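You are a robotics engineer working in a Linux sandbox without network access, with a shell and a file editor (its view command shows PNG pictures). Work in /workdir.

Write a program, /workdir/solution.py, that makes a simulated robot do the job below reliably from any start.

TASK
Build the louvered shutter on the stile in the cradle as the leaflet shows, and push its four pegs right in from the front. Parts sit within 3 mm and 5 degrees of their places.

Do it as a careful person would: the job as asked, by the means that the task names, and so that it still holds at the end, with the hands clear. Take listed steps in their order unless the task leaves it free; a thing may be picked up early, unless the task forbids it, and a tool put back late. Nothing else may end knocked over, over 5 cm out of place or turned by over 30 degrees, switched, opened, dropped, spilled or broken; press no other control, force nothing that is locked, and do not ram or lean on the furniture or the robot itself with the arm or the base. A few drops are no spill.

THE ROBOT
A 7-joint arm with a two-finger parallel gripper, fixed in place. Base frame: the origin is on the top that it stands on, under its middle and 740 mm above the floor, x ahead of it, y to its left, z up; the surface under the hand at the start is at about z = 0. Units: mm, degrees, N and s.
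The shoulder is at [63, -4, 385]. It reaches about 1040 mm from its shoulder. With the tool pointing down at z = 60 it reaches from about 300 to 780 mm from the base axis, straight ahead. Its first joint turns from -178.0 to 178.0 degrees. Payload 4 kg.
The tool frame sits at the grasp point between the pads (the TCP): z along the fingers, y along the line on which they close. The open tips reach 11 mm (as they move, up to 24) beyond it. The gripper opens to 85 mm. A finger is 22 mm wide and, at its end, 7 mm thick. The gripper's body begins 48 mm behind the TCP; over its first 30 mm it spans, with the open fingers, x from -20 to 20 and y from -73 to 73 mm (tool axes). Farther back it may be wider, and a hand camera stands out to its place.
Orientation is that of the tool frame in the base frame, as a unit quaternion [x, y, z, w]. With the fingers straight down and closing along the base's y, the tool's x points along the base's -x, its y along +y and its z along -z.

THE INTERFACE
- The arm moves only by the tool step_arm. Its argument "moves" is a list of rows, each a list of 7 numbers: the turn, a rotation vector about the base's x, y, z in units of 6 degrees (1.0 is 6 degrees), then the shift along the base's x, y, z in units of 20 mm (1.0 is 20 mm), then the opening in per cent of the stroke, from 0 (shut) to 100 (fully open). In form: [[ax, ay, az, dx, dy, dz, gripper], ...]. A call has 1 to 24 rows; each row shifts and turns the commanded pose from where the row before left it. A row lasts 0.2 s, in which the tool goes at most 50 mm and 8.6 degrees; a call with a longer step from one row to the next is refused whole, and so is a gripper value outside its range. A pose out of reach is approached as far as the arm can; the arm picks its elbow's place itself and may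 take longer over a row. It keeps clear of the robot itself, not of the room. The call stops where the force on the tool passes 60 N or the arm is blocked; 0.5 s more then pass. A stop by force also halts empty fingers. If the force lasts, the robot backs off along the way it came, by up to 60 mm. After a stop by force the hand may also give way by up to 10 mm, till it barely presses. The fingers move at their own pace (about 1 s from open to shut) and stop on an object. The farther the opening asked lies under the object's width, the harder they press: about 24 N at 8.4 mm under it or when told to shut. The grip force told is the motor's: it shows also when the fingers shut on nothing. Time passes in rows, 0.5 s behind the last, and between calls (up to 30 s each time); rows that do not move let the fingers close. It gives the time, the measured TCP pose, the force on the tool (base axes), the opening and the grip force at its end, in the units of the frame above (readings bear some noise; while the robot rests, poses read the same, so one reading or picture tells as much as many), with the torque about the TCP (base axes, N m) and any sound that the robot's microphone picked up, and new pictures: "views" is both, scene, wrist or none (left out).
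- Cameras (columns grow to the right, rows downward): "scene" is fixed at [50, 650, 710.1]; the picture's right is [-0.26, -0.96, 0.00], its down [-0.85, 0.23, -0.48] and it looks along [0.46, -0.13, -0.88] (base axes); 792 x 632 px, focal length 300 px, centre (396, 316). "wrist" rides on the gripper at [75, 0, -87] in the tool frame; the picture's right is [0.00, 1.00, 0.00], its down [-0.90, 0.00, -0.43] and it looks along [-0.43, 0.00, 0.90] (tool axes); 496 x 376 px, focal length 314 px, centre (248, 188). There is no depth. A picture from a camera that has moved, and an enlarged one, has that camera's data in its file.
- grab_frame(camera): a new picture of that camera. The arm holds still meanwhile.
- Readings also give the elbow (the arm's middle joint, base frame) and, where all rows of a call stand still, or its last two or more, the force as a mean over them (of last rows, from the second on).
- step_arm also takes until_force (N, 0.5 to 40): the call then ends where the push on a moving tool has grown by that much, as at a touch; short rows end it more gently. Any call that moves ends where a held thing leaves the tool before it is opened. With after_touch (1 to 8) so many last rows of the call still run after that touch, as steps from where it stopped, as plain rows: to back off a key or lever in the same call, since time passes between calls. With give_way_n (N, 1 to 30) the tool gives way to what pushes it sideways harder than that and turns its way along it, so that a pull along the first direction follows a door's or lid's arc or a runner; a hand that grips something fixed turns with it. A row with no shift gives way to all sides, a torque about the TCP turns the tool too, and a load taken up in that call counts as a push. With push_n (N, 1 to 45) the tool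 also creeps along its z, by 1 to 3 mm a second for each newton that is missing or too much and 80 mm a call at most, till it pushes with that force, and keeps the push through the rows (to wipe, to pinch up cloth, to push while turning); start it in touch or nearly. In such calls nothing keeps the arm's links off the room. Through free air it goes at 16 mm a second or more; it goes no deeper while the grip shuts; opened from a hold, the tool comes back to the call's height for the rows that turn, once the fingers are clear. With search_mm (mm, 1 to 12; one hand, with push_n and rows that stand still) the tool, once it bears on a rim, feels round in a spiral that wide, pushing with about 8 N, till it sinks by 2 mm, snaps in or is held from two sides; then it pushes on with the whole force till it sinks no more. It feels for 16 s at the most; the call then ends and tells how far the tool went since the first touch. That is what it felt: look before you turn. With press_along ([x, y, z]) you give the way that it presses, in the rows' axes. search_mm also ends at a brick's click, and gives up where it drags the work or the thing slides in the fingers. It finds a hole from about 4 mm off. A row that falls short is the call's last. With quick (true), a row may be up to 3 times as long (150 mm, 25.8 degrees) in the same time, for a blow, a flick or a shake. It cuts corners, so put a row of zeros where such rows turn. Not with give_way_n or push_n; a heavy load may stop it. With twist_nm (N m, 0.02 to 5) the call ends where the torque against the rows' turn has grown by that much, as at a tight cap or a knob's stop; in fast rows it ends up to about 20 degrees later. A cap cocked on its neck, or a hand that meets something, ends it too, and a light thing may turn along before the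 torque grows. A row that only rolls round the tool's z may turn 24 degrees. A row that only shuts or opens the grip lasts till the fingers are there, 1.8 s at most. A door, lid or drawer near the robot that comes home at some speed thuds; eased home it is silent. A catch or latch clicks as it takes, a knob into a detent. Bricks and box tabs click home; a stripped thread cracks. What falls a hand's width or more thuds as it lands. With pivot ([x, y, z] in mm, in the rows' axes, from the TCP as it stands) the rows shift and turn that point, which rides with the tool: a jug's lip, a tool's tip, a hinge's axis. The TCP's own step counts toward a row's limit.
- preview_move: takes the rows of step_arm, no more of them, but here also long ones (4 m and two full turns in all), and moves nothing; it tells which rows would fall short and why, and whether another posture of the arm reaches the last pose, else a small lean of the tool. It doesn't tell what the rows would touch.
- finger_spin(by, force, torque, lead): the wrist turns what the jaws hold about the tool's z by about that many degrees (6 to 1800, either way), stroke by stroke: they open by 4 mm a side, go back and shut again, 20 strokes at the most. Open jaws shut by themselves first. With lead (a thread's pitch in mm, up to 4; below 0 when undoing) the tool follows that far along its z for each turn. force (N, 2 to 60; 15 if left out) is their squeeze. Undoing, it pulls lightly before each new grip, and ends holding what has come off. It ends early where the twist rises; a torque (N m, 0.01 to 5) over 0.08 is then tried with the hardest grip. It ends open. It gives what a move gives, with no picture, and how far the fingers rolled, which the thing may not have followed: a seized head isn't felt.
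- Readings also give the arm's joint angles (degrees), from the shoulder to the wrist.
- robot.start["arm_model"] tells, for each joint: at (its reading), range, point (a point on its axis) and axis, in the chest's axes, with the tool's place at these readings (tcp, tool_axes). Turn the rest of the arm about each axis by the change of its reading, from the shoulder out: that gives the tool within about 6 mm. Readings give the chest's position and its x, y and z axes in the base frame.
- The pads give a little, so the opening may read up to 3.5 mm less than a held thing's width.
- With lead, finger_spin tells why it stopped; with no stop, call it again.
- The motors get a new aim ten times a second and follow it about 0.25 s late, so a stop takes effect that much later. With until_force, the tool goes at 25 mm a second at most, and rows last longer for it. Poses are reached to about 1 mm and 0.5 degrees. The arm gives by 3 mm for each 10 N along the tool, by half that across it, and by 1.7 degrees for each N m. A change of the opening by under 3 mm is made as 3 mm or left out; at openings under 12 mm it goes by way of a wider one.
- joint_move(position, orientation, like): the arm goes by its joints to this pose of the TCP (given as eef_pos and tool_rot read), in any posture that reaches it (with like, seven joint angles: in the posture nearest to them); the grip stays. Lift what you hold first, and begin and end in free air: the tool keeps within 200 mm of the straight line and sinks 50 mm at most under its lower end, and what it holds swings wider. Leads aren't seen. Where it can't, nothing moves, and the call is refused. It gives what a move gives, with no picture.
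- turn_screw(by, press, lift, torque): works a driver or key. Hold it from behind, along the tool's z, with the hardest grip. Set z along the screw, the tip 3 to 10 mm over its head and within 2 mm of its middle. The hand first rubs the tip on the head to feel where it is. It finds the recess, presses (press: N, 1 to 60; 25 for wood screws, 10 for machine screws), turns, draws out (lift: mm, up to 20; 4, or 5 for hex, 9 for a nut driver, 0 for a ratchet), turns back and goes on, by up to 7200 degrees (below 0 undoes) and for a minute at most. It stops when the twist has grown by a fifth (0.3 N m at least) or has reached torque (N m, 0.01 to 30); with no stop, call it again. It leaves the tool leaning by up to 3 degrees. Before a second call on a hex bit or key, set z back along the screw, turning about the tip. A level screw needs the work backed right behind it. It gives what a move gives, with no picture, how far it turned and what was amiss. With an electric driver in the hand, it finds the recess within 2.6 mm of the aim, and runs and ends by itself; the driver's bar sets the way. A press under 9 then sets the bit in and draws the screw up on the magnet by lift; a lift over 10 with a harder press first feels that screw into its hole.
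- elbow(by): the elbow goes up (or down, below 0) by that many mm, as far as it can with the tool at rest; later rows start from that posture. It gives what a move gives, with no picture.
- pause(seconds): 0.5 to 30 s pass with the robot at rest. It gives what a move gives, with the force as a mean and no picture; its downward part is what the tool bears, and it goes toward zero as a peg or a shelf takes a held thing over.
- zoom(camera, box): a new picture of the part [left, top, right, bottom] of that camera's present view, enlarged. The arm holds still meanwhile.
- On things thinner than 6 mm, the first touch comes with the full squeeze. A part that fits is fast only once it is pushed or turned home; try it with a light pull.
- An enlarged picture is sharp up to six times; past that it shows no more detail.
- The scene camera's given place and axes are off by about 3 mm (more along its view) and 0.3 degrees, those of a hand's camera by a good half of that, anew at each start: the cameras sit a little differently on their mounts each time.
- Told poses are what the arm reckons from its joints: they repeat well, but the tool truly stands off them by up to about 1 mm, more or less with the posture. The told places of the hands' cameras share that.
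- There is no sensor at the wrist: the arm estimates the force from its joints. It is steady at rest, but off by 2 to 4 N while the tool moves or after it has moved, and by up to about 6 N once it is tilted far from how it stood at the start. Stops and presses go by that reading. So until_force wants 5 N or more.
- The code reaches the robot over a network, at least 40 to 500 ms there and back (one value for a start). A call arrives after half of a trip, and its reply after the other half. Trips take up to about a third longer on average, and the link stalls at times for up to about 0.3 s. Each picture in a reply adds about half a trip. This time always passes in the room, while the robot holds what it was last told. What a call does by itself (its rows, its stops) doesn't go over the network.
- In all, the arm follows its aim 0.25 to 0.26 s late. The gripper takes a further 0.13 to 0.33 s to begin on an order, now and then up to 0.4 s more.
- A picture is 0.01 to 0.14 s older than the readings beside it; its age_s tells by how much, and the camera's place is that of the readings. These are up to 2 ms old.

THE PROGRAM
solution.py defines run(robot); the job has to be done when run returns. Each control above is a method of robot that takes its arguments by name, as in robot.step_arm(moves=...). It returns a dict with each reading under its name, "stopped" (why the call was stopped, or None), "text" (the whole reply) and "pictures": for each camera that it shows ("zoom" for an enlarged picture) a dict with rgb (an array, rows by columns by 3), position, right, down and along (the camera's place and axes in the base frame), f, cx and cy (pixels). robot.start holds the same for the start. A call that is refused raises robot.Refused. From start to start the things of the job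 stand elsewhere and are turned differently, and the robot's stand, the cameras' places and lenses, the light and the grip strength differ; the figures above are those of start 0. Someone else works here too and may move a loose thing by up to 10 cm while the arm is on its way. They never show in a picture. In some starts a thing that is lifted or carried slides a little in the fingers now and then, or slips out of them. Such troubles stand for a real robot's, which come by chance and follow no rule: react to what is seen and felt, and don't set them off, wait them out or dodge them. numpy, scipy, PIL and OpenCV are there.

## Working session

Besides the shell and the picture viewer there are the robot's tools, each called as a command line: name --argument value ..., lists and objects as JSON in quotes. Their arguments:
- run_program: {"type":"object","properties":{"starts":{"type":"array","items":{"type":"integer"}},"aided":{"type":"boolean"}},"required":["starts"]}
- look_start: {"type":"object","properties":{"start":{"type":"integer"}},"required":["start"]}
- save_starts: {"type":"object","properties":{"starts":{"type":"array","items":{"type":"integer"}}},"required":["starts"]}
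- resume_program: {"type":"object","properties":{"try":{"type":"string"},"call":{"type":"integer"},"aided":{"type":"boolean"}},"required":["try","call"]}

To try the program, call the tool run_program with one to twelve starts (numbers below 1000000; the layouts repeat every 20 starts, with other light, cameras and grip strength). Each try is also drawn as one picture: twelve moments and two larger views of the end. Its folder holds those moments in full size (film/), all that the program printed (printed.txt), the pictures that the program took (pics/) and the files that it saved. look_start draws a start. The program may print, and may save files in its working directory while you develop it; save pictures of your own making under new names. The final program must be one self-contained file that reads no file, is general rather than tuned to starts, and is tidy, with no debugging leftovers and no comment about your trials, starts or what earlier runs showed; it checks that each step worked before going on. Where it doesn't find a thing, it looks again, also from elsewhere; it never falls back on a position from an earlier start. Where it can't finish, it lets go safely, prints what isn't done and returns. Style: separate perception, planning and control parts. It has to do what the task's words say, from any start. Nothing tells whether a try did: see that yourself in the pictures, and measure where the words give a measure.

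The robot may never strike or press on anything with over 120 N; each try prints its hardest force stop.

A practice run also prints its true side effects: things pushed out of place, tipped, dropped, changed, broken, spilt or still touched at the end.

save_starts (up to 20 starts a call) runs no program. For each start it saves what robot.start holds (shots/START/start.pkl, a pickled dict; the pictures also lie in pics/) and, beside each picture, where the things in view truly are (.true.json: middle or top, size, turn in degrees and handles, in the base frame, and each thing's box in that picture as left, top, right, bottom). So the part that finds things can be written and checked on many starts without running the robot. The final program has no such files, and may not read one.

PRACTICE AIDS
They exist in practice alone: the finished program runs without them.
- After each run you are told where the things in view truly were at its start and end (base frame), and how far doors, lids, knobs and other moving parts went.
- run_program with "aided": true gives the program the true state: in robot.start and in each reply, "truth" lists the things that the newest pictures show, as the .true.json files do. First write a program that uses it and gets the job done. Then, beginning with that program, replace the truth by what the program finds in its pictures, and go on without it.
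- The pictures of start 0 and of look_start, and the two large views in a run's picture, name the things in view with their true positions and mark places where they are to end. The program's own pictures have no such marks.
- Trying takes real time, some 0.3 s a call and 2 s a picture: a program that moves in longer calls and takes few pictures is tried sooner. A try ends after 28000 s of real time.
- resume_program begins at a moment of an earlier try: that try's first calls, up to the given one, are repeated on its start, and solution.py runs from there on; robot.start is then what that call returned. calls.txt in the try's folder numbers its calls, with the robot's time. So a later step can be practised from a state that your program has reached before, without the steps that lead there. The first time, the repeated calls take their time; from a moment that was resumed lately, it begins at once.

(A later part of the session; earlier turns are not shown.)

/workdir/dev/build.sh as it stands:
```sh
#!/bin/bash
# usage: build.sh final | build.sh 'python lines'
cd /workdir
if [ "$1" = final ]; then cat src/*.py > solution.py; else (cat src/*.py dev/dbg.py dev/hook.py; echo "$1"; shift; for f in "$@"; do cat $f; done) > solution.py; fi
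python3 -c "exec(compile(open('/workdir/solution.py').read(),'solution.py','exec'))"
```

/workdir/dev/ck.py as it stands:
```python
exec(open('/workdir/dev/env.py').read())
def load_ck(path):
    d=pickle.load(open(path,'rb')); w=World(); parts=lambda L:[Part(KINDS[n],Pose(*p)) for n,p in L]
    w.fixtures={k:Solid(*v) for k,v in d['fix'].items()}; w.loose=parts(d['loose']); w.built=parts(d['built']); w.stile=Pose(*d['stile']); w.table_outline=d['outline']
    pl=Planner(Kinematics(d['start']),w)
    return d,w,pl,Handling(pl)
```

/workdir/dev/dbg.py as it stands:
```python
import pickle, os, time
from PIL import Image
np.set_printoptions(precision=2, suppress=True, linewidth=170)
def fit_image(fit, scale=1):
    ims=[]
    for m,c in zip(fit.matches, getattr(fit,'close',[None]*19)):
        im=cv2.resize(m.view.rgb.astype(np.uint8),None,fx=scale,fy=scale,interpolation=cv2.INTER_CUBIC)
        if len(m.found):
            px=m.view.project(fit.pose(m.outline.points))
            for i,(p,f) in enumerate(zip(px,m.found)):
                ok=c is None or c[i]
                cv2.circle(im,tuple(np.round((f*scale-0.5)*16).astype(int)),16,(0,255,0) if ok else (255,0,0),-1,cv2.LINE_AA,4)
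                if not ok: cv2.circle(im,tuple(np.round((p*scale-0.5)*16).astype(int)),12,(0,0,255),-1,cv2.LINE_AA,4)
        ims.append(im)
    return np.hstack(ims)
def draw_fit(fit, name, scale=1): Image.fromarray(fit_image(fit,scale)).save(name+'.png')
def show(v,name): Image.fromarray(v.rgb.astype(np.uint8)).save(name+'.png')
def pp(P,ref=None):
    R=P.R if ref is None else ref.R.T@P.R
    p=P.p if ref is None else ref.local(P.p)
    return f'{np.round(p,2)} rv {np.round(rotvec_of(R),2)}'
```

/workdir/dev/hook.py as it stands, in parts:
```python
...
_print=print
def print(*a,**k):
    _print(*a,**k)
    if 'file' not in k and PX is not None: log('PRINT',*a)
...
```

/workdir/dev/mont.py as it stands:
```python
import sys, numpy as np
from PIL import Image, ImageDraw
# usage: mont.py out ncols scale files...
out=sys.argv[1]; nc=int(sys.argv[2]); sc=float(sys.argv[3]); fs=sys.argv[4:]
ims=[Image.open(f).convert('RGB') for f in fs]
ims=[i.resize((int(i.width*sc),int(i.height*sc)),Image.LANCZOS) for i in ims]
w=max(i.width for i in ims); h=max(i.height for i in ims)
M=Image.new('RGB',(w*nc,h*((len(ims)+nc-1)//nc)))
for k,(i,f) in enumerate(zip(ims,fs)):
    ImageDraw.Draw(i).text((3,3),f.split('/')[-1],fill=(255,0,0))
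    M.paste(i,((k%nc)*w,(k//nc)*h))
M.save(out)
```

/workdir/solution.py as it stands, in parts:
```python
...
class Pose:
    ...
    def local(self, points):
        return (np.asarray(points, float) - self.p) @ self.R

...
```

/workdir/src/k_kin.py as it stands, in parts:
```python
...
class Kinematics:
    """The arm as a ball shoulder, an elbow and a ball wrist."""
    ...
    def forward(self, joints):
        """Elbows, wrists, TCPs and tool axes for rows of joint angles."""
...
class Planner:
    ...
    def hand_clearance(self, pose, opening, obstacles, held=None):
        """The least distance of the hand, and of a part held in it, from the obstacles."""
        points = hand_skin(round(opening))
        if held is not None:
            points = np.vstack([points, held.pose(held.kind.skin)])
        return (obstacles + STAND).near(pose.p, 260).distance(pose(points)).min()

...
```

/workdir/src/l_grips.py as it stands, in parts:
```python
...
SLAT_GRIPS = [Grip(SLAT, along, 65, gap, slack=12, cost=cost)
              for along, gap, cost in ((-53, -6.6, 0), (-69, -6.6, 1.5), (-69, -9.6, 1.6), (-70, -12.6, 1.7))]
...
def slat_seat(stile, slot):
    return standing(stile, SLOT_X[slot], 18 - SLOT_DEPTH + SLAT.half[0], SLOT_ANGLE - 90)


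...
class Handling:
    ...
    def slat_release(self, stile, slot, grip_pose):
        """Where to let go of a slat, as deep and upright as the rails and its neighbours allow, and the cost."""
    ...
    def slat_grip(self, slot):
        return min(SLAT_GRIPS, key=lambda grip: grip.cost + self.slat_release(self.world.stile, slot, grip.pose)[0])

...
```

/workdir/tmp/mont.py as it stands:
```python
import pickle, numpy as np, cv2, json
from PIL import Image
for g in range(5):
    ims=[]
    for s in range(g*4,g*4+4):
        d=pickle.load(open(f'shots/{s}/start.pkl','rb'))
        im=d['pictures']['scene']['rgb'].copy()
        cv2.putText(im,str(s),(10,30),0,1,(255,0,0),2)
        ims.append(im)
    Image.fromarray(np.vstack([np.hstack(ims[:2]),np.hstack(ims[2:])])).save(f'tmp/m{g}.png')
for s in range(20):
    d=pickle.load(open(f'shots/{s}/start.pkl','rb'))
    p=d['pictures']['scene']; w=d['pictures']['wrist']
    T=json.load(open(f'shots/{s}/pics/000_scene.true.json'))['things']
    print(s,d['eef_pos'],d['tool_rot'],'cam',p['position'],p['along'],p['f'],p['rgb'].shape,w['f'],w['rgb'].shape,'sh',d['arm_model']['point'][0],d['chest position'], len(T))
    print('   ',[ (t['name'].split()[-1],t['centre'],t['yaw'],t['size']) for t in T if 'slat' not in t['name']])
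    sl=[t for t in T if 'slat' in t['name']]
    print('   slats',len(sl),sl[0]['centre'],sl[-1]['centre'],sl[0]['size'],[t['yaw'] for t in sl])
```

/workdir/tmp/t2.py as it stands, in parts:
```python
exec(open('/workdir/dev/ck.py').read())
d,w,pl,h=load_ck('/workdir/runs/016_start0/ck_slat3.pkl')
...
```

run_program --starts '[0,1,2,3]'

```text
start 0: the program ran to its end; ended at 683 s after 321 calls; force stops 0; side effects: none; picture: runs/017_start0/film.png
truly, at the start (base frame, mm): upper shutter stile middle [213.0, -181.0, 18.0], turned -170.0 degrees; tenoned shutter rail middle [408.0, 538.0, 15.0], turned 112.0 degrees; tenoned shutter rail middle [399.0, 676.0, 15.0], turned 77.0 degrees; louver slat middle [396.0, -91.0, 15.0], turned 93.0 degrees; louver slat middle [429.0, -23.0, 15.0], turned 88.0 degrees; louver slat middle [418.0, 30.0, 15.0], turned 90.0 degrees; louver slat middle [420.0, 95.0, 15.0], turned 90.0 degrees; louver slat middle [396.0, 146.0, 15.0], turned 90.0 degrees; louver slat middle [399.0, 209.0, 15.0], turned 86.0 degrees; louver slat middle [410.0, 265.0, 15.0], turned 88.0 degrees; louver slat middle [405.0, 337.0, 15.0], turned 93.0 degrees; louver slat middle [418.0, 390.0, 15.0], turned 92.0 degrees; louver slat middle [418.0, 450.0, 15.0], turned 89.0 degrees; square walnut peg middle [277.0, 477.0, 8.0], turned -82.0 degrees; square walnut peg middle [253.0, 550.0, 8.0], turned 103.0 degrees; square walnut peg middle [236.0, 638.0, 8.0], turned 85.0 degrees
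truly, at the end (base frame, mm): upper shutter stile middle [213.0, -181.0, 18.0], turned -170.0 degrees; tenoned shutter rail middle [265.0, 37.0, 116.0], turned 90.0 degrees; tenoned shutter rail middle [265.0, 382.0, 116.0], turned -90.0 degrees; louver slat middle [263.0, 310.0, 116.0], turned -55.0 degrees; louver slat middle [265.0, 224.0, 116.0], turned -55.0 degrees; louver slat middle [264.0, 253.0, 116.0], turned -55.0 degrees; louver slat middle [262.0, 193.0, 116.0], turned -55.0 degrees; louver slat middle [265.0, 283.0, 116.0], turned -55.0 degrees; louver slat middle [263.0, 165.0, 116.0], turned -55.0 degrees; louver slat middle [264.0, 340.0, 116.0], turned 125.0 degrees; louver slat middle [262.0, 135.0, 116.0], turned 125.0 degrees; louver slat middle [265.0, 108.0, 116.0], turned 125.0 degrees; louver slat middle [263.0, 78.0, 116.0], turned -55.0 degrees; square walnut peg middle [277.0, 477.0, 8.0], turned -82.0 degrees; square walnut peg middle [253.0, 550.0, 8.0], turned 103.0 degrees; square walnut peg middle [236.0, 638.0, 8.0], turned 85.0 degrees
calls 321 time 682.3

start 1: the program ran to its end; ended at 276 s after 129 calls; force stops 0; side effects: none; picture: runs/017_start1/film.png
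truly, at the start (base frame, mm): upper shutter stile middle [10.0, -273.0, 18.0], turned 128.0 degrees; tenoned shutter rail middle [694.0, 165.0, 15.0], turned 40.0 degrees; tenoned shutter rail middle [751.0, 241.0, 15.0], turned 53.0 degrees; louver slat middle [227.0, -310.0, 15.0], turned 45.0 degrees; louver slat middle [269.0, -239.0, 15.0], turned 46.0 degrees; louver slat middle [317.0, -204.0, 15.0], turned 45.0 degrees; louver slat middle [340.0, -150.0, 15.0], turned 45.0 degrees; louver slat middle [411.0, -132.0, 15.0], turned 43.0 degrees; louver slat middle [448.0, -83.0, 15.0], turned 45.0 degrees; louver slat middle [479.0, -32.0, 15.0], turned 46.0 degrees; louver slat middle [540.0, -2.0, 15.0], turned 42.0 degrees; louver slat middle [572.0, 47.0, 15.0], turned 42.0 degrees; louver slat middle [641.0, 107.0, 15.0], turned 51.0 degrees; square walnut peg middle [548.0, 203.0, 8.0], turned -145.0 degrees; square walnut peg middle [547.0, 300.0, 8.0], turned 25.0 degrees; square walnut peg middle [605.0, 267.0, 8.0], turned 39.0 degrees
truly, at the end (base frame, mm): upper shutter stile middle [10.0, -273.0, 18.0], turned 128.0 degrees; tenoned shutter rail middle [615.0, 308.0, 23.0], turned 28.0 degrees; tenoned shutter rail middle [214.0, -90.0, 116.0], turned 45.0 degrees; louver slat middle [227.0, -310.0, 15.0], turned 45.0 degrees; louver slat middle [269.0, -239.0, 15.0], turned 46.0 degrees; louver slat middle [317.0, -204.0, 15.0], turned 45.0 degrees; louver slat middle [340.0, -150.0, 15.0], turned 45.0 degrees; louver slat middle [411.0, -132.0, 15.0], turned 43.0 degrees; louver slat middle [448.0, -83.0, 15.0], turned 45.0 degrees; louver slat middle [479.0, -32.0, 15.0], turned 46.0 degrees; louver slat middle [540.0, -2.0, 15.0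], turned 42.0 degrees; louver slat middle [572.0, 47.0, 15.0], turned 42.0 degrees; louver slat middle [641.0, 107.0, 15.0], turned 51.0 degrees; square walnut peg middle [548.0, 203.0, 8.0], turned -145.0 degrees; square walnut peg middle [547.0, 300.0, 8.0], turned 25.0 degrees; square walnut peg middle [602.0, 267.0, 8.0], turned 31.0 degrees
rail 1: something is in the way of the fingers at the rail
rail 2: the rail slipped out of the fingers
rail 2: no rail is to be seen
rail 2: no rail is to be seen
rail 2: no rail is to be seen
FAILED at rail 2
calls 129 time 275.4

start 2: the program ran to its end; ended at 798 s after 405 calls; force stops 0; side effects: none; picture: runs/017_start2/film.png
truly, at the start (base frame, mm): upper shutter stile middle [245.0, -168.0, 18.0], turned -174.0 degrees; tenoned shutter rail middle [474.0, 578.0, 15.0], turned 86.0 degrees; tenoned shutter rail middle [436.0, 670.0, 15.0], turned 91.0 degrees; louver slat middle [400.0, -74.0, 12.0], turned 100.0 degrees; louver slat middle [470.0, -7.0, 15.0], turned 89.0 degrees; louver slat middle [489.0, 86.0, 15.0], turned 91.0 degrees; louver slat middle [470.0, 144.0, 15.0], turned 89.0 degrees; louver slat middle [478.0, 201.0, 15.0], turned 90.0 degrees; louver slat middle [478.0, 262.0, 15.0], turned 96.0 degrees; louver slat middle [483.0, 328.0, 15.0], turned 89.0 degrees; louver slat middle [475.0, 384.0, 15.0], turned 87.0 degrees; louver slat middle [484.0, 446.0, 15.0], turned 88.0 degrees; louver slat middle [475.0, 514.0, 15.0], turned 88.0 degrees; square walnut peg middle [270.0, 517.0, 8.0], turned 134.0 degrees; square walnut peg middle [357.0, 519.0, 8.0], turned 71.0 degrees; square walnut peg middle [234.0, 576.0, 8.0], turned 66.0 degrees
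truly, at the end (base frame, mm): upper shutter stile middle [245.0, -168.0, 18.0], turned -174.0 degrees; tenoned shutter rail middle [315.0, 432.0, 116.0], turned 90.0 degrees; tenoned shutter rail middle [315.0, 88.0, 116.0], turned 90.0 degrees; louver slat middle [318.0, 363.0, 116.0], turned 125.0 degrees; louver slat middle [318.0, 218.0, 116.0], turned -55.0 degrees; louver slat middle [312.0, 127.0, 116.0], turned -55.0 degrees; louver slat middle [315.0, 246.0, 116.0], turned -55.0 degrees; louver slat middle [312.0, 156.0, 116.0], turned -55.0 degrees; louver slat middle [312.0, 302.0, 116.0], turned -55.0 degrees; louver slat middle [315.0, 188.0, 116.0], turned -55.0 degrees; louver slat middle [312.0, 331.0, 116.0], turned -55.0 degrees; louver slat middle [315.0, 274.0, 116.0], turned -55.0 degrees; louver slat middle [315.0, 391.0, 116.0], turned -55.0 degrees; square walnut peg middle [357.0, 519.0, 8.0], turned 71.0 degrees; square walnut peg middle [191.0, 616.0, 8.0], turned -32.0 degrees; square walnut peg middle [240.0, 656.0, 8.0], turned 110.0 degrees
slat 9: the slat does not go in
slat 9: the slat slipped out of the fingers
calls 405 time 797.2

start 3: the program ran to its end; ended at 877 s after 399 calls; force stops 0; side effects: none; picture: runs/017_start3/film.png
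truly, at the start (base frame, mm): upper shutter stile middle [178.0, -327.0, 18.0], turned 125.0 degrees; tenoned shutter rail middle [766.0, 123.0, 15.0], turned 53.0 degrees; tenoned shutter rail middle [856.0, 204.0, 15.0], turned 37.0 degrees; louver slat middle [323.0, -341.0, 15.0], turned 40.0 degrees; louver slat middle [331.0, -231.0, 12.0], turned 39.0 degrees; louver slat middle [435.0, -255.0, 15.0], turned 44.0 degrees; louver slat middle [466.0, -182.0, 15.0], turned 46.0 degrees; louver slat middle [508.0, -154.0, 15.0], turned 44.0 degrees; louver slat middle [536.0, -110.0, 15.0], turned 45.0 degrees; louver slat middle [593.0, -77.0, 15.0], turned 37.0 degrees; louver slat middle [637.0, -24.0, 15.0], turned 49.0 degrees; louver slat middle [690.0, 7.0, 15.0], turned 48.0 degrees; louver slat middle [706.0, 68.0, 15.0], turned 43.0 degrees; square walnut peg middle [635.0, 197.0, 8.0], turned 51.0 degrees; square walnut peg middle [580.0, 289.0, 8.0], turned 87.0 degrees; square walnut peg middle [649.0, 326.0, 8.0], turned 45.0 degrees
truly, at the end (base frame, mm): upper shutter stile middle [178.0, -327.0, 18.0], turned 125.0 degrees; tenoned shutter rail middle [320.0, -125.0, 116.0], turned 45.0 degrees; tenoned shutter rail middle [564.0, 118.0, 116.0], turned 45.0 degrees; louver slat middle [368.0, -75.0, 116.0], turned -100.0 degrees; louver slat middle [469.0, 28.0, 116.0], turned -100.0 degrees; louver slat middle [347.0, -96.0, 116.0], turned -100.0 degrees; louver slat middle [389.0, -183.0, 3.0], turned 135.0 degrees; louver slat middle [514.0, 68.0, 116.0], turned -100.0 degrees; louver slat middle [490.0, 48.0, 116.0], turned -100.0 degrees; louver slat middle [428.0, -13.0, 116.0], turned -100.0 degrees; louver slat middle [452.0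, 6.0, 116.0], turned -100.0 degrees; louver slat middle [411.0, -35.0, 116.0], turned -100.0 degrees; louver slat middle [395.0, -55.0, 116.0], turned -100.0 degrees; square walnut peg middle [635.0, 197.0, 8.0], turned 51.0 degrees; square walnut peg middle [580.0, 289.0, 8.0], turned 87.0 degrees; square walnut peg middle [649.0, 326.0, 8.0], turned 45.0 degrees
rail 2: something is in the way of the fingers at the rail
rail 2: something is in the way of the fingers at the rail
slat 6: the slat can't be gripped as planned
slat 10: the slat slipped out of the fingers
slat 10: the slat can't be gripped as planned
slat 10: the fingers missed the slat
slat 10: no way to take a slat
FAILED at slat 10
calls 399 time 875.8
```

```bash
cd /workdir; cut -c1-230 runs/017_start1/log.txt | head -70; grep -v "fit \|opening\|travel" runs/017_start3/log.txt | cut -c1-200 | head -60
```

```text
[0 0] ===== finding the parts
[20 40] travel [329.  -9. 247.] err [-0.5  1.3 -1.2] q [-29  14  -7 130 -25  45 129]
[21 40] ===== rail 1
[24 55] fit lying rail [-0.   -0.14  0.  ] rv [ 0.    0.   -0.21] sup 0.93 n 172
[25 58] STOP stopped in row 10: the arm was blocked (forearm on something outside); the commanded pose is now the measured one F [-2.5, 0.5, -0.8]
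[26 62] STOP stopped in row 10: the arm was blocked (forearm on something outside); the commanded pose is now the measured one F [-1.8, 0.8, -0.8]
[26 62] feel 44.6 err [ 6.1 17.4 44.7] F [-1.8  0.8 -0.8]
[26 62] PRINT rail 1: something is in the way of the fingers at the rail
[41 97] fit lying rail [-0.46 -0.37  0.  ] rv [ 0.   0.  -0.1] sup 0.95 n 175
[42 100] feel -0.9 err [-0.7 -0.  -0.3] F [-0.9  0.2  0.8]
[43 103] opening 0 -> 44.9 grip 39.2
[47 110] fit held rail [-0.28  0.09 -3.88] rv [ 0.03 -1.67  0.14] sup 0.63 n 71
[47 110] fit built lower stile [ 1.03 -0.17 -0.15] rv [ 0.   -0.   -0.01] sup 0.99 n 108
[50 114] STOP stopped in row 3: the force on the tool changed by as much as was asked; the commanded pose now lies on the row's line, as far along as the tool got F [2.0, -0.6, 0.9]
[50 114] feel 29.4 err [ 0.9 -1.4 29.2] F [ 2.  -0.6  0.9]
[53 116] fit held rail [ 1.07 -0.23  1.14] rv [-0.18  2.43 -0.02] sup 0.88 n 99
[53 116] fit built lower stile [ 1.15 -0.22 -0.03] rv [ 0.   -0.   -0.02] sup 0.93 n 104
[56 122] STOP stopped in row 10: the force on the tool changed by as much as was asked; the commanded pose now lies on the row's line, as far along as the tool got F [0.1, -1.1, 0.2]
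[57 123] feel 1.9 err [-0.4 -0.1  2. ] F [-0.1 -0.7  5.9]
[58 125] opening 50.0 -> 49.9 grip 0.1
[59 126] ===== rail 2
[61 133] travel [664. 198.  72.] err [-2.  -0.1 -0.9] q [  56   76   30   71   35   48 -124]
[62 133] fit lying rail [-0.27  0.11  0.  ] rv [ 0.    0.   -0.02] sup 0.92 n 176
[63 137] feel 0.9 err [-1.6 -0.1  0.2] F [1.1 0.2 1.8]
[64 139] opening 0 -> 44.9 grip 38.4
[66 142] STOP stopped in row 6: the held thing left the tool; the commanded pose is now the measured one F [-0.5, -0.3, 0.2]
[66 142] PRINT rail 2: the rail slipped out of the fingers
[87 183] PRINT rail 2: no rail is to be seen
[108 229] PRINT rail 2: no rail is to be seen
[129 275] PRINT rail 2: no rail is to be seen
[129 275] PRINT FAILED at rail 2
[129 275] PRINT calls 129 time 275.4
[0 0] ===== finding the parts
[20 43] ===== rail 1
[24 60] feel -0.3 err [ 0.4 -0.3 -0.3] F [-0.9 -0.6  1.7]
[32 77] feel 0.8 err [0.2 0.5 1.2] F [-3.1 -2.9  4.4]
[34 80] ===== rail 2
[38 91] feel 0.3 err [0.8 0.2 0.4] F [-1.4 -0.4  1.6]
[43 101] feel -0.6 err [ 1.2 -0.2 -0.5] F [-2.2 -0.5  1.5]
[48 110] STOP stopped in row 9: the arm was blocked (forearm on something outside); the commanded pose is now the measured one F [-1.2, -0.5, 0.0]
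[48 110] feel 49.0 err [ 8.7 15.2 49. ] F [-1.2 -0.5  0. ]
[48 110] PRINT rail 2: something is in the way of the fingers at the rail
[63 150] feel 6.0 err [3.2 2.3 6.5] F [-2.2  1.2  2. ]
[63 150] PRINT rail 2: something is in the way of the fingers at the rail
[78 190] feel 0.4 err [-1.   0.3  0.5] F [0.  0.6 2. ]
[86 207] feel -0.1 err [-0.4 -0.   0.3] F [-2.7 -2.8  0.7]
[88 210] ===== slat 1
[91 222] feel 0.1 err [-0.5 -0.1 -0.1] F [-0.9 -0.5  1.8]
[97 234] feel 1.5 err [ 0.5 -0.5  0.8] F [-1.1 -1.8  2.8]
[104 250] feel -0.9 err [ 0.1 -0.9 -0.2] F [-3.  -3.2  0.4]
[113 268] feel -0.1 err [ 0.1 -0.2  0.4] F [-1.5 -1.7  2.8]
[115 272] ===== slat 2
[118 283] feel -0.2 err [-0.1 -0.2  0.3] F [-1.2 -1.3  2. ]
[124 293] feel 0.0 err [-0.3 -0.7  0.3] F [-1.5 -1.1  3. ]
[131 308] feel 0.0 err [-0.6 -0.2 -0.4] F [-2.9 -3.6  1.1]
[139 323] feel 0.9 err [-0.5 -0.4  1.7] F [-1.9 -2.6  4.8]
[141 326] ===== slat 3
[144 337] feel -0.1 err [-0.6 -0.4  0.2] F [-0.8 -1.5  0.6]
[150 350] feel -0.1 err [-0.6 -0.4  0.2] F [ 0.4 -1.3  1.9]
[155 362] ELBOW {'by': 46.8814074612003} [-92.7, 66.9, -11.5, 63.5, -24.8, 84.8, 83.5] [252.2, -461.6, 149.5]
[158 368] feel -0.4 err [-0.3  0.  -0.2] F [-2.6 -2.6  1.3]
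[166 383] feel 0.4 err [-0.6 -0.8  0.8] F [-1.2 -1.4  2.1]
[168 386] ===== slat 4
[171 396] feel 0.2 err [-1.1  0.6  0.1] F [-1.  -2.7  2.3]
[177 407] feel -0.9 err [-0.9  0.5 -0.3] F [ 0.  -1.8  2.5]
[184 422] feel -0.3 err [ 0.1  0.1 -0.5] F [-2.4 -1.3  2.8]
[192 437] feel -0.1 err [-0.5  0.7 -0.2] F [-0.7 -2.   2.5]
[194 440] ===== slat 5
[197 450] feel -0.4 err [-0.7  0.1 -0.9] F [-0.7 -0.3  0.8]
[203 460] feel -0.3 err [-0.3 -0.1 -0.3] F [-1.7 -0.8  3.8]
[210 475] feel -0.8 err [ 0.2 -0.  -1.6] F [-1.9 -1.9  1.1]
[218 490] feel 1.0 err [-0.1  0.2  0.4] F [-2.9 -3.2  5.4]
[220 493] ===== slat 6
[222 499] PRINT slat 6: the slat can't be gripped as planned
[236 536] feel 0.3 err [ 0.4  0.3 -0.2] F [-1.6 -1.7  0.8]
[242 548] feel 0.6 err [0.3 0.3 0.3] F [-1.8 -1.5  4.3]
[249 564] feel -0.4 err [-0.  -0.1 -1. ] F [-3.3 -3.5  0.5]
[257 578] feel 0.0 err [ 0.6 -0.8 -0.3] F [-1.8 -0.9  3.9]
[259 581] ===== slat 7
[263 591] feel 0.3 err [ 0.3 -0.5 -0. ] F [-1.4 -0.4  2.2]
[269 603] feel 1.4 err [ 1.5 -0.4  1.2] F [-0.4 -2.4  1. ]
[276 619] feel 0.5 err [0.2 0.2 1.4] F [-0.5 -1.9  1.4]
[284 634] feel 0.1 err [-0.1 -0.4  1. ] F [-0.8 -1.7  2.4]
[286 637] ===== slat 8
[289 645] feel -0.5 err [0.4 0.7 0.6] F [-1.5 -2.5  1.6]
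[295 656] feel 0.6 err [1.  0.8 0.6] F [-0.8 -1.9  0.8]
[302 671] feel -1.4 err [ 0.4  0.8 -0.9] F [-3.1 -2.2  1.9]
[310 686] feel 0.5 err [ 0.4 -0.3  0.4] F [ 0.  -2.8  2.2]
[312 690] ===== slat 9
[316 699] feel 0.5 err [ 0.8  0.  -0.1] F [-0.2 -2.3  0.9]
[322 710] feel 0.6 err [0.6 0.1 0.3] F [-0.6 -2.2  2.3]
[329 725] feel -0.2 err [ 0.4  0.7 -0.2] F [-2.4 -3.1  1. ]
```

View /workdir/runs/017_start1/film.png

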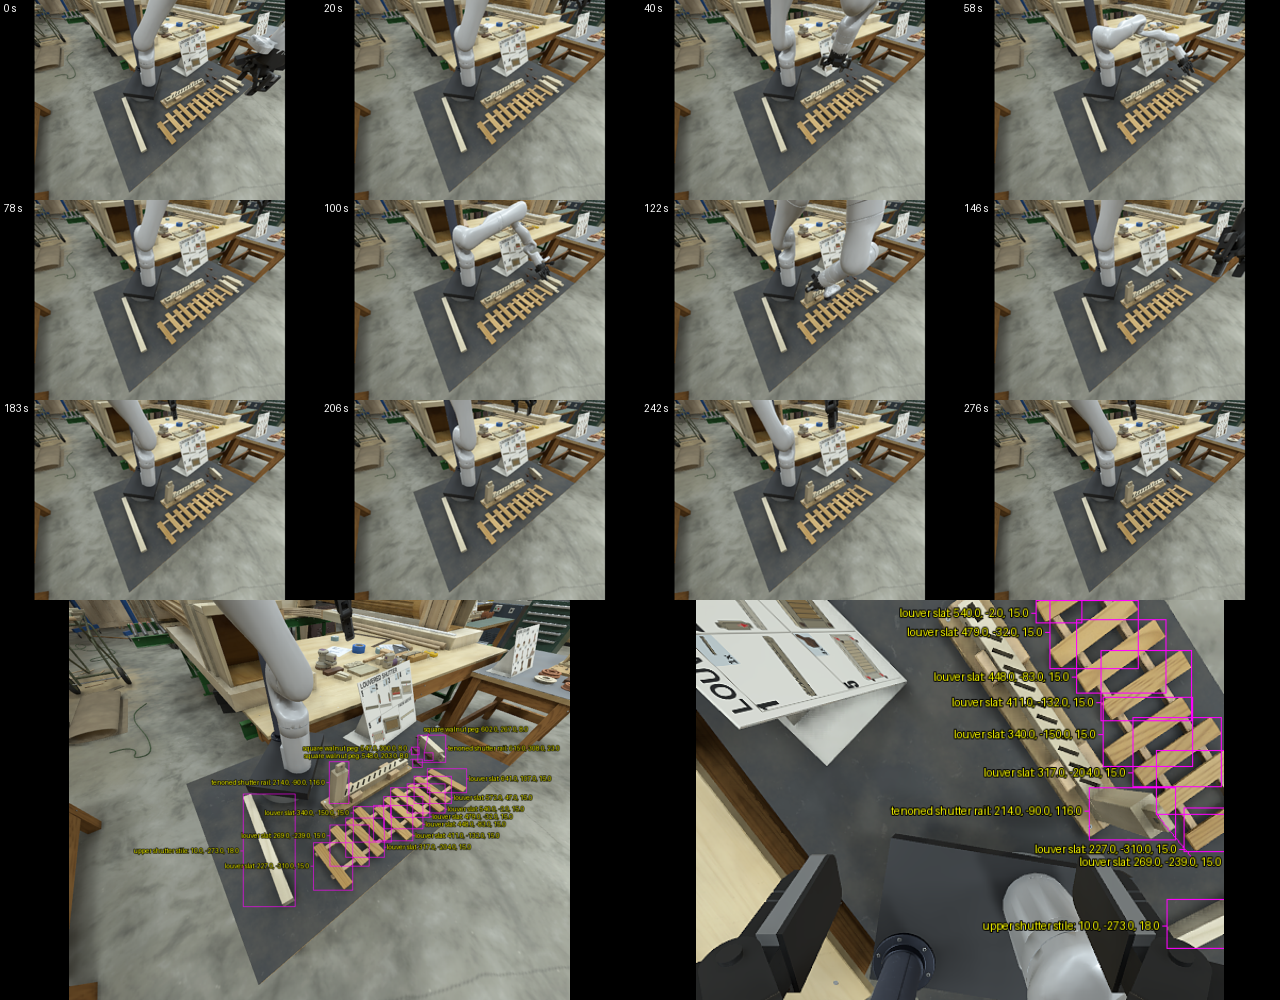

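```bash
cd /workdir && sed -n '/===== slat 9/,/===== slat 10/p' runs/017_start2/log.txt | cut -c1-200; echo; sed -n '/===== slat 10/,$p' runs/017_start3/log.txt | cut -c1-200; for s in 0 1 2 3; do echo start $s; grep "fit held" runs/017_start$s/log.txt | awk '{print $1,$2,$5,$6,$7,$8,$9,$10,$11,$12,$13,$14,$15,$16,$17}' | cut -c1-90 | head -0; done
```

```text
[259 522] ===== slat 9
[261 525] fit lying slat [ 0.21 -0.49  0.  ] rv [ 0.    0.   -0.05] sup 0.95 n 100
[262 528] feel 0.1 err [-0.  -0.2  0.2] F [-0.4 -1.3 -1.4]
[263 530] opening 0 -> 32.0 grip 43.0
[267 537] fit held slat [-2.22 -0.52  3.11] rv [0.24 2.01 0.39] sup 0.59 n 23
[267 537] fit built upper stile [ 0.    0.7  -0.29] rv [ 0.    0.   -0.02] sup 0.96 n 26
[268 540] feel 3.2 err [ 0.6 -1.   3.5] F [-0.3 -2.3  7. ]
[269 542] opening 42.0 -> 42.4 grip 0.2
[274 552] fit lying slat [ 2.52 -0.1   0.  ] rv [ 0.    0.   -0.39] sup 1.00 n 123
[275 555] feel -0.6 err [ 0.3 -0.  -0.9] F [ 1.5 -0.9  0.3]
[276 557] opening 0 -> 32.0 grip 43.2
[280 565] fit held slat [0.6  0.17 0.75] rv [ 0.06 -0.07  0.37] sup 1.00 n 70
[280 565] fit built lower stile [ 0.86 -0.63  0.43] rv [ 0.    0.   -0.03] sup 0.97 n 90
[283 571] STOP stopped in row 4: the force on the tool changed by as much as was asked; the commanded pose now lies on the row's line, as far along as the tool got F [0.3, 1.8, -1.1]
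[284 572] feel 5.9 err [0.8 1.4 5.5] F [0.3 2.  8.8]
[287 574] fit held slat [-0.41 -0.23  0.75] rv [ 0.08 -0.38 -0.14] sup 1.00 n 68
[287 574] fit built lower stile [ 0.69 -0.77  0.34] rv [-0.   -0.    0.04] sup 0.95 n 90
[290 579] STOP stopped in row 4: the force on the tool changed by as much as was asked; the commanded pose now lies on the row's line, as far along as the tool got F [-0.7, 1.8, 0.6]
[291 581] STOP stopped in row 3: the force on the tool changed by as much as was asked; the commanded pose now lies on the row's line, as far along as the tool got F [-0.9, 1.3, 0.8]
[291 581] feel 6.8 err [0.3 1.4 7.1] F [-0.9  1.3  0.8]
[294 583] fit held slat [ 0.24  0.47 -0.25] rv [-0.16  0.01  0.09] sup 1.00 n 68
[294 583] fit built lower stile [ 0.93 -0.46  0.29] rv [-0.   -0.    0.07] sup 0.96 n 90
[297 588] STOP stopped in row 4: the force on the tool changed by as much as was asked; the commanded pose now lies on the row's line, as far along as the tool got F [0.0, 1.9, 0.1]
[298 589] STOP stopped in row 3: the force on the tool changed by as much as was asked; the commanded pose now lies on the row's line, as far along as the tool got F [-0.6, 1.4, 0.4]
[298 589] feel 6.1 err [0.7 0.9 6.4] F [-0.6  1.4  0.4]
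[299 590] PRINT slat 9: the slat does not go in
[307 604] STOP stopped in row 4: the held thing left the tool; the commanded pose is now the measured one F [0.2, -2.5, -0.3]
[307 604] SOUND heard: thud
[316 626] travel [440. 478. 452.] err [ 1.1 -0.9  0.7] q [ 43  28 -15  65   9  68  -5]
[324 646] fit lying slat [ 0.5  -0.82  0.07] rv [-0.01  0.    0.04] sup 1.00 n 123
[325 650] feel -0.1 err [ 0.1 -0.3 -0. ] F [-0.5  0.5 -0.8]
[326 651] opening 0 -> 32.0 grip 42.8
[330 657] fit held slat [ 0.04 -1.24  0.94] rv [ 0.3   0.39 -0.2 ] sup 0.98 n 91
[330 657] fit built upper stile [ 0.77  0.63 -0.21] rv [0.   0.   0.02] sup 1.00 n 93
[331 660] feel 0.2 err [0.5 0.6 0.3] F [ 0.1 -1.9  1.1]
[332 662] opening 42.0 -> 41.6 grip 0.1
[337 671] fit lying slat [-0.86  0.24  0.  ] rv [0.   0.   0.01] sup 1.00 n 123
[338 674] feel 0.1 err [0.2 0.3 0.3] F [ 2.8 -1.6  1.1]
[339 675] opening 0 -> 32.0 grip 43.0
[341 678] STOP stopped in row 4: the held thing left the tool; the commanded pose is now the measured one F [2.3, -1.8, -0.7]
[341 678] PRINT slat 9: the slat slipped out of the fingers
[354 706] fit lying slat [ 4.61  0.5  -1.42] rv [-0.   -1.73  0.32] sup 0.67 n 83
[356 711] feel -0.4 err [-0.4 -0.2 -0.5] F [-0.7  3.8  1.6]
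[357 712] opening 0 -> 32.5 grip 42.3
[361 720] fit held slat [-1.84 -1.28  2.54] rv [-1.68  3.94 -0.84] sup 0.94 n 66
[361 720] fit built lower stile [ 0.73 -0.78  0.27] rv [-0.   -0.    0.05] sup 0.94 n 92
[364 725] STOP stopped in row 4: the force on the tool changed by as much as was asked; the commanded pose now lies on the row's line, as far along as the tool got F [0.1, 0.9, -0.3]
[365 726] STOP stopped in row 5: the force on the tool changed by as much as was asked; the commanded pose now lies on the row's line, as far along as the tool got F [0.2, 0.0, -0.6]
[366 728] STOP stopped in row 3: the force on the tool changed by as much as was asked; the commanded pose now lies on the row's line, as far along as the tool got F [0.7, 0.5, -0.5]
[366 728] feel 11.3 err [ 3.8  2.8 18.8] F [ 0.7  0.5 -0.5]
[369 730] fit held slat [-1.46  0.32  0.99] rv [-1.34 -0.05  0.12] sup 1.00 n 69
[369 730] fit built lower stile [ 0.68 -0.7   0.4 ] rv [ 0.   -0.    0.04] sup 0.98 n 83
[372 735] feel 0.5 err [2.3 1.5 0.2] F [0.3 1.  2.3]
[373 736] opening 37.5 -> 37.6 grip 0.0
[374 738] ===== slat 10

[339 743] ===== slat 10
[341 747] fit lying slat [-1.22  0.18  0.  ] rv [0.   0.   0.09] sup 1.00 n 75
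[342 751] feel 0.3 err [-0.7  0.7 -0.1] F [-2.3 -2.3  1.9]
[343 752] opening 0 -> 31.9 grip 26.1
[347 758] fit held slat [-1.25  0.21  1.34] rv [-0.02 -0.26 -0.16] sup 1.00 n 51
[347 758] fit built upper stile [ 1.45 -0.73 -0.07] rv [0.   0.   0.08] sup 0.87 n 76
[348 761] feel 0.9 err [0.2 0.  0.4] F [-1.8 -1.4  4.1]
[349 763] opening 42.0 -> 41.5 grip 0.0
[354 773] fit lying slat [-1.44 -0.88  0.  ] rv [0.   0.   0.48] sup 1.00 n 123
[355 776] feel -0.1 err [-0.3  0.2 -0.8] F [-2.5 -3.4  0.5]
[356 778] opening 0 -> 31.9 grip 25.9
[359 784] STOP stopped in row 4: the held thing left the tool; the commanded pose is now the measured one F [-1.5, -3.7, -0.8]
[359 784] SOUND heard: thud
[359 784] PRINT slat 10: the slat slipped out of the fingers
[365 798] travel [709. 243. 453.] err [-0.  -2.   1.2] q [  7  46 -43  40  34  82 -13]
[369 805] travel [473. -68. 453.] err [0.6 1.9 0.2] q [-47   2 -39 100   2  59  -2]
[372 816] fit lying slat [ 1.25 -0.36  0.26] rv [22.97 -4.16  0.61] sup 0.91 n 112
[372 816] PRINT slat 10: the slat can't be gripped as planned
[378 831] travel [709. 243. 453.] err [-0.2 -1.8  0.5] q [  7  46 -43  40  34  82 -13]
[385 847] fit lying slat [-3.17  0.41  1.29] rv [ 0.1   1.42 -0.9 ] sup 0.64 n 63
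[386 850] feel 0.4 err [ 0.1  0.2 -0.2] F [-2.9 -1.1  2.1]
[387 851] opening 0 -> 0.0 grip 21.3
[388 853] opening 40.0 -> 40.1 grip 0.1
[388 853] PRINT slat 10: the fingers missed the slat
[391 861] travel [ 219. -301.  453.] err [-0.9 -0.2 -1.4] q [-98 -11 -28 110  -9  60  11]
[399 876] PRINT slat 10: no way to take a slat
[399 876] PRINT FAILED at slat 10
[399 876] PRINT calls 399 time 875.8
start 0
start 1
start 2
start 3
```

View /workdir/runs/017_start3/film.png

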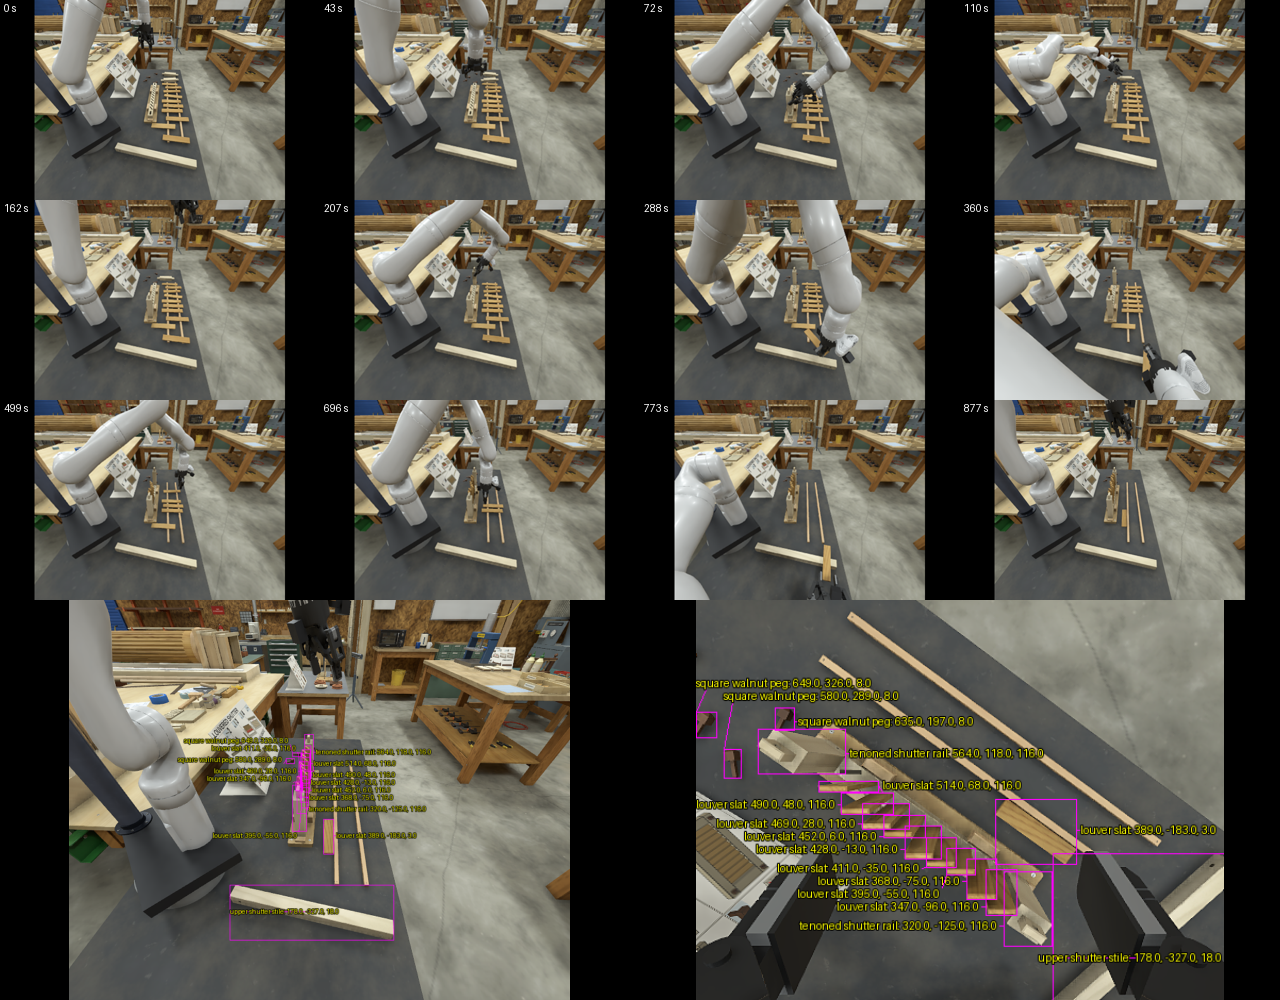

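```bash
cd /workdir && cp -r src tmp/src_017 && cat > tmp/exp_jm.py <<'EOF'
def run(robot):
    K=Kinematics(robot.start)
    def jm(q):
        _,_,p,R=K.forward(np.array(q,float))
        t=last[0]
        try: r=robot.joint_move(position=[float(v) for v in p[0]],orientation=[float(v) for v in Rotation.from_matrix(R[0]).as_quat()],like=[float(v) for v in q])
        except robot.Refused as e: _print('refused',q,e); return
        last[0]=r['time']
        _print(q,'->',r['joint angles'],'dt %.1f'%(r['time']-t),'err',(r['eef_pos']-p[0]).round(1),r['stopped'])
        return r
    last=[0]
    jm([40,20,0,100,0,60,129])
    jm([0,20,0,100,0,60,129])
    jm([0,20,0,100,0,60,-120])
    r=jm([30,40,0,80,75,60,-140])
    _print(r['text'])
    jm([-60,40,0,90,-60,80,100])
    jm([-55,42,0,90,-60,80,100])
    r=jm([0,20,0,100,0,60,100])
    z=Rotation.from_quat(r['tool_rot']).as_matrix()[:,2]
    r=robot.step_arm(moves=[[*map(float,z*23/6),0,0,0,100]]*8); _print('roll',r['joint angles'],r['time']-last[0],r['stopped']); last[0]=r['time']
    r=robot.step_arm(moves=[[*map(float,-z*8/6),0,0,0,100]]*23); _print('slow roll',r['joint angles'],r['time']-last[0],r['stopped']); last[0]=r['time']
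    r=robot.step_arm(moves=[[0,0,0,0,0,0,100]]*23); _print('still',r['joint angles'],r['time']-last[0],r['stopped']); last[0]=r['time']
EOF
dev/build.sh 'VERB=False' tmp/exp_jm.py
```

```text
(no output)
```

run_program --starts '[0]'

```text
start 0: the program ran to its end; ended at 56 s after 10 calls; force stops 0; side effects: none; picture: runs/018_start0/film.png
truly, at the start (base frame, mm): upper shutter stile middle [213.0, -181.0, 18.0], turned -170.0 degrees; tenoned shutter rail middle [408.0, 538.0, 15.0], turned 112.0 degrees; tenoned shutter rail middle [399.0, 676.0, 15.0], turned 77.0 degrees; louver slat middle [396.0, -91.0, 15.0], turned 93.0 degrees; louver slat middle [429.0, -23.0, 15.0], turned 88.0 degrees; louver slat middle [418.0, 30.0, 15.0], turned 90.0 degrees; louver slat middle [420.0, 95.0, 15.0], turned 90.0 degrees; louver slat middle [396.0, 146.0, 15.0], turned 90.0 degrees; louver slat middle [399.0, 209.0, 15.0], turned 86.0 degrees; louver slat middle [410.0, 265.0, 15.0], turned 88.0 degrees; louver slat middle [405.0, 337.0, 15.0], turned 93.0 degrees; louver slat middle [418.0, 390.0, 15.0], turned 92.0 degrees; louver slat middle [418.0, 450.0, 15.0], turned 89.0 degrees; square walnut peg middle [277.0, 477.0, 8.0], turned -82.0 degrees; square walnut peg middle [253.0, 550.0, 8.0], turned 103.0 degrees; square walnut peg middle [236.0, 638.0, 8.0], turned 85.0 degrees
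truly, at the end (base frame, mm): upper shutter stile middle [213.0, -181.0, 18.0], turned -170.0 degrees; tenoned shutter rail middle [408.0, 538.0, 15.0], turned 112.0 degrees; tenoned shutter rail middle [399.0, 676.0, 15.0], turned 77.0 degrees; louver slat middle [396.0, -91.0, 15.0], turned 93.0 degrees; louver slat middle [429.0, -23.0, 15.0], turned 88.0 degrees; louver slat middle [418.0, 30.0, 15.0], turned 90.0 degrees; louver slat middle [420.0, 95.0, 15.0], turned 90.0 degrees; louver slat middle [396.0, 146.0, 15.0], turned 90.0 degrees; louver slat middle [399.0, 209.0, 15.0], turned 86.0 degrees; louver slat middle [410.0, 265.0, 15.0], turned 88.0 degrees; louver slat middle [405.0, 337.0, 15.0], turned 93.0 degrees; louver slat middle [418.0, 390.0, 15.0], turned 92.0 degrees; louver slat middle [418.0, 450.0, 15.0], turned 89.0 degrees; square walnut peg middle [277.0, 477.0, 8.0], turned -82.0 degrees; square walnut peg middle [253.0, 550.0, 8.0], turned 103.0 degrees; square walnut peg middle [236.0, 638.0, 8.0], turned 85.0 degrees
[40, 20, 0, 100, 0, 60, 129] -> [40.1, 19.8, 0.3, 100.3, 0.0, 59.6, 129.3] dt 1.3 err [-0.5 -0.  -0.1] None
[0, 20, 0, 100, 0, 60, 129] -> [0.9, 20.0, 1.9, 100.0, -1.0, 60.0, 130.4] dt 2.8 err [-0.4 -0.5 -0.5] None
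[0, 20, 0, 100, 0, 60, -120] -> [0.7, 19.9, 1.1, 100.1, -0.3, 59.9, -119.4] dt 13.7 err [-0.3  0.1 -0.1] None
[30, 40, 0, 80, 75, 60, -140] -> [31.0, 40.1, 1.8, 79.7, 73.7, 59.3, -139.2] dt 4.8 err [-0.2  0.1 -0.3] None
time: 22.6
eef_pos: [745.4, 96.8, 412.2]
tool_rot: [0.704, -0.476, 0.525, 0.048]
ft_force: [-3.5, -3.4, -4.8]
wrist_torque: [-0.21, -0.51, 0.52]
width: 85.2
grip_force: 0.0
joint angles: [31.0, 40.1, 1.8, 79.7, 73.7, 59.3, -139.2]
elbow: [295.0, 135.0, 707.0]
chest position: [0.1, -0.1, 384.8]
chest axes: [[1.0, 0.0, 0.0], [0.0, 1.0, 0.0], [0.0, 0.0, 1.0]]
[-60, 40, 0, 90, -60, 80, 100] -> [-61.3, 40.0, -2.1, 89.9, -58.9, 79.1, 99.2] dt 13.1 err [-0.1  0.2  0.3] None
[-55, 42, 0, 90, -60, 80, 100] -> [-54.6, 42.0, 0.8, 90.1, -60.3, 80.3, 100.2] dt 1.4 err [ 0.2 -0.5 -0.5] None
[0, 20, 0, 100, 0, 60, 100] -> [-1.6, 20.1, -1.9, 99.9, 0.8, 60.0, 99.3] dt 4.3 err [-0.   0.1  0.4] None
roll [50.4, 51.9, 96.5, 101.5, -51.0, 87.5, -31.6] 3.5 None
slow roll [34.6, 24.7, 49.2, 101.2, -20.8, 63.6, 121.7] 5.5 None
still [34.6, 24.8, 49.3, 101.2, -20.9, 63.7, 121.5] 5.399999999999999 None
```

```bash
cd /workdir && cat > tmp/t3.py <<'EOF'
exec(open('/workdir/dev/ck.py').read())
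for slot in (6,7,8,9):
    d,w,pl,h=load_ck(f'/workdir/runs/017_start2/ck_slat{slot+1}.pkl')
    g=h.slat_grip(slot); c,pose=h.slat_release(w.stile,slot,g.pose)
    print(slot,SLAT_GRIPS.index(g),round(c,2),pp(pose,slat_seat(w.stile,slot)))
    for gi,g in enumerate(SLAT_GRIPS):
        tool=slat_seat(w.stile,slot)@g.pose
        print('   grip',gi,'tcp',w.stile.local(tool.p)+[0,0,36],[ (round(pl.hand_clearance(tool,op,w.built[2].solid),1),round(pl.hand_clearance(tool,op,w.built[-1].solid),1)) for op in (32,37)])
EOF
python3 tmp/t3.py; ls runs/017_start2/*.png runs/017_start2/f28* runs/017_start2/f36*; python3 dev/mont.py tmp/m.png 2 1 runs/017_start2/f280_held_slat.jpg runs/017_start2/f361_held_slat.jpg runs/017_start2/top-75.png runs/017_start2/top75.png
```

```text
6 0 0.0 [0. 0. 0.] rv [0. 0. 0.]
   grip 0 tcp [ 49.41  -8.45 179.85] [(np.float64(44.0), np.float64(4.0)), (np.float64(42.8), np.float64(4.3))]
   grip 1 tcp [ 49.41  -8.45 195.85] [(np.float64(51.6), np.float64(4.0)), (np.float64(50.3), np.float64(4.3))]
   grip 2 tcp [ 47.69  -5.99 195.85] [(np.float64(53.0), np.float64(1.0)), (np.float64(51.7), np.float64(1.3))]
   grip 3 tcp [ 45.97  -3.53 196.85] [(np.float64(55.0), np.float64(-2.0)), (np.float64(53.7), np.float64(-1.7))]
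7 0 0.0 [0. 0. 0.] rv [0. 0. 0.]
   grip 0 tcp [ 78.41  -8.45 179.85] [(np.float64(18.5), np.float64(4.0)), (np.float64(17.2), np.float64(4.3))]
   grip 1 tcp [ 78.41  -8.45 195.85] [(np.float64(26.5), np.float64(4.0)), (np.float64(24.7), np.float64(4.3))]
   grip 2 tcp [ 76.69  -5.99 195.85] [(np.float64(28.1), np.float64(1.0)), (np.float64(26.3), np.float64(1.3))]
   grip 3 tcp [ 74.97  -3.53 196.85] [(np.float64(30.1), np.float64(-2.0)), (np.float64(28.2), np.float64(-1.7))]
8 1 0.9 [-3.  0.  0.] rv [0. 0. 0.]
   grip 0 tcp [107.41  -8.45 179.85] [(np.float64(-1.7), np.float64(4.0)), (np.float64(-3.9), np.float64(4.3))]
   grip 1 tcp [107.41  -8.45 195.85] [(np.float64(1.0), np.float64(4.0)), (np.float64(1.2), np.float64(4.3))]
   grip 2 tcp [105.69  -5.99 195.85] [(np.float64(2.4), np.float64(1.0)), (np.float64(1.5), np.float64(1.3))]
   grip 3 tcp [103.97  -3.53 196.85] [(np.float64(4.8), np.float64(-2.0)), (np.float64(4.3), np.float64(-1.7))]
9 3 8.92 [-4.93 -3.03  0.  ] rv [-0.  -0.   2.5]
   grip 0 tcp [136.41  -8.45 179.85] [(np.float64(-9.2), np.float64(4.0)), (np.float64(-10.9), np.float64(4.3))]
   grip 1 tcp [136.41  -8.45 195.85] [(np.float64(-5.8), np.float64(4.0)), (np.float64(-7.6), np.float64(4.3))]
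   grip 2 tcp [134.69  -5.99 195.85] [(np.float64(-4.0), np.float64(1.0)), (np.float64(-6.2), np.float64(1.3))]
   grip 3 tcp [132.97  -3.53 196.85] [(np.float64(-2.9), np.float64(-2.0)), (np.float64(-4.1), np.float64(-1.7))]
runs/017_start2/f280_built_lower.jpg
runs/017_start2/f280_held_slat.jpg
runs/017_start2/f287_built_lower.jpg
runs/017_start2/f287_held_slat.jpg
runs/017_start2/f361_built_lower.jpg
runs/017_start2/f361_held_slat.jpg
runs/017_start2/f369_built_lower.jpg
runs/017_start2/f369_held_slat.jpg
runs/017_start2/film.png
runs/017_start2/top-75.png
runs/017_start2/top75.png
```

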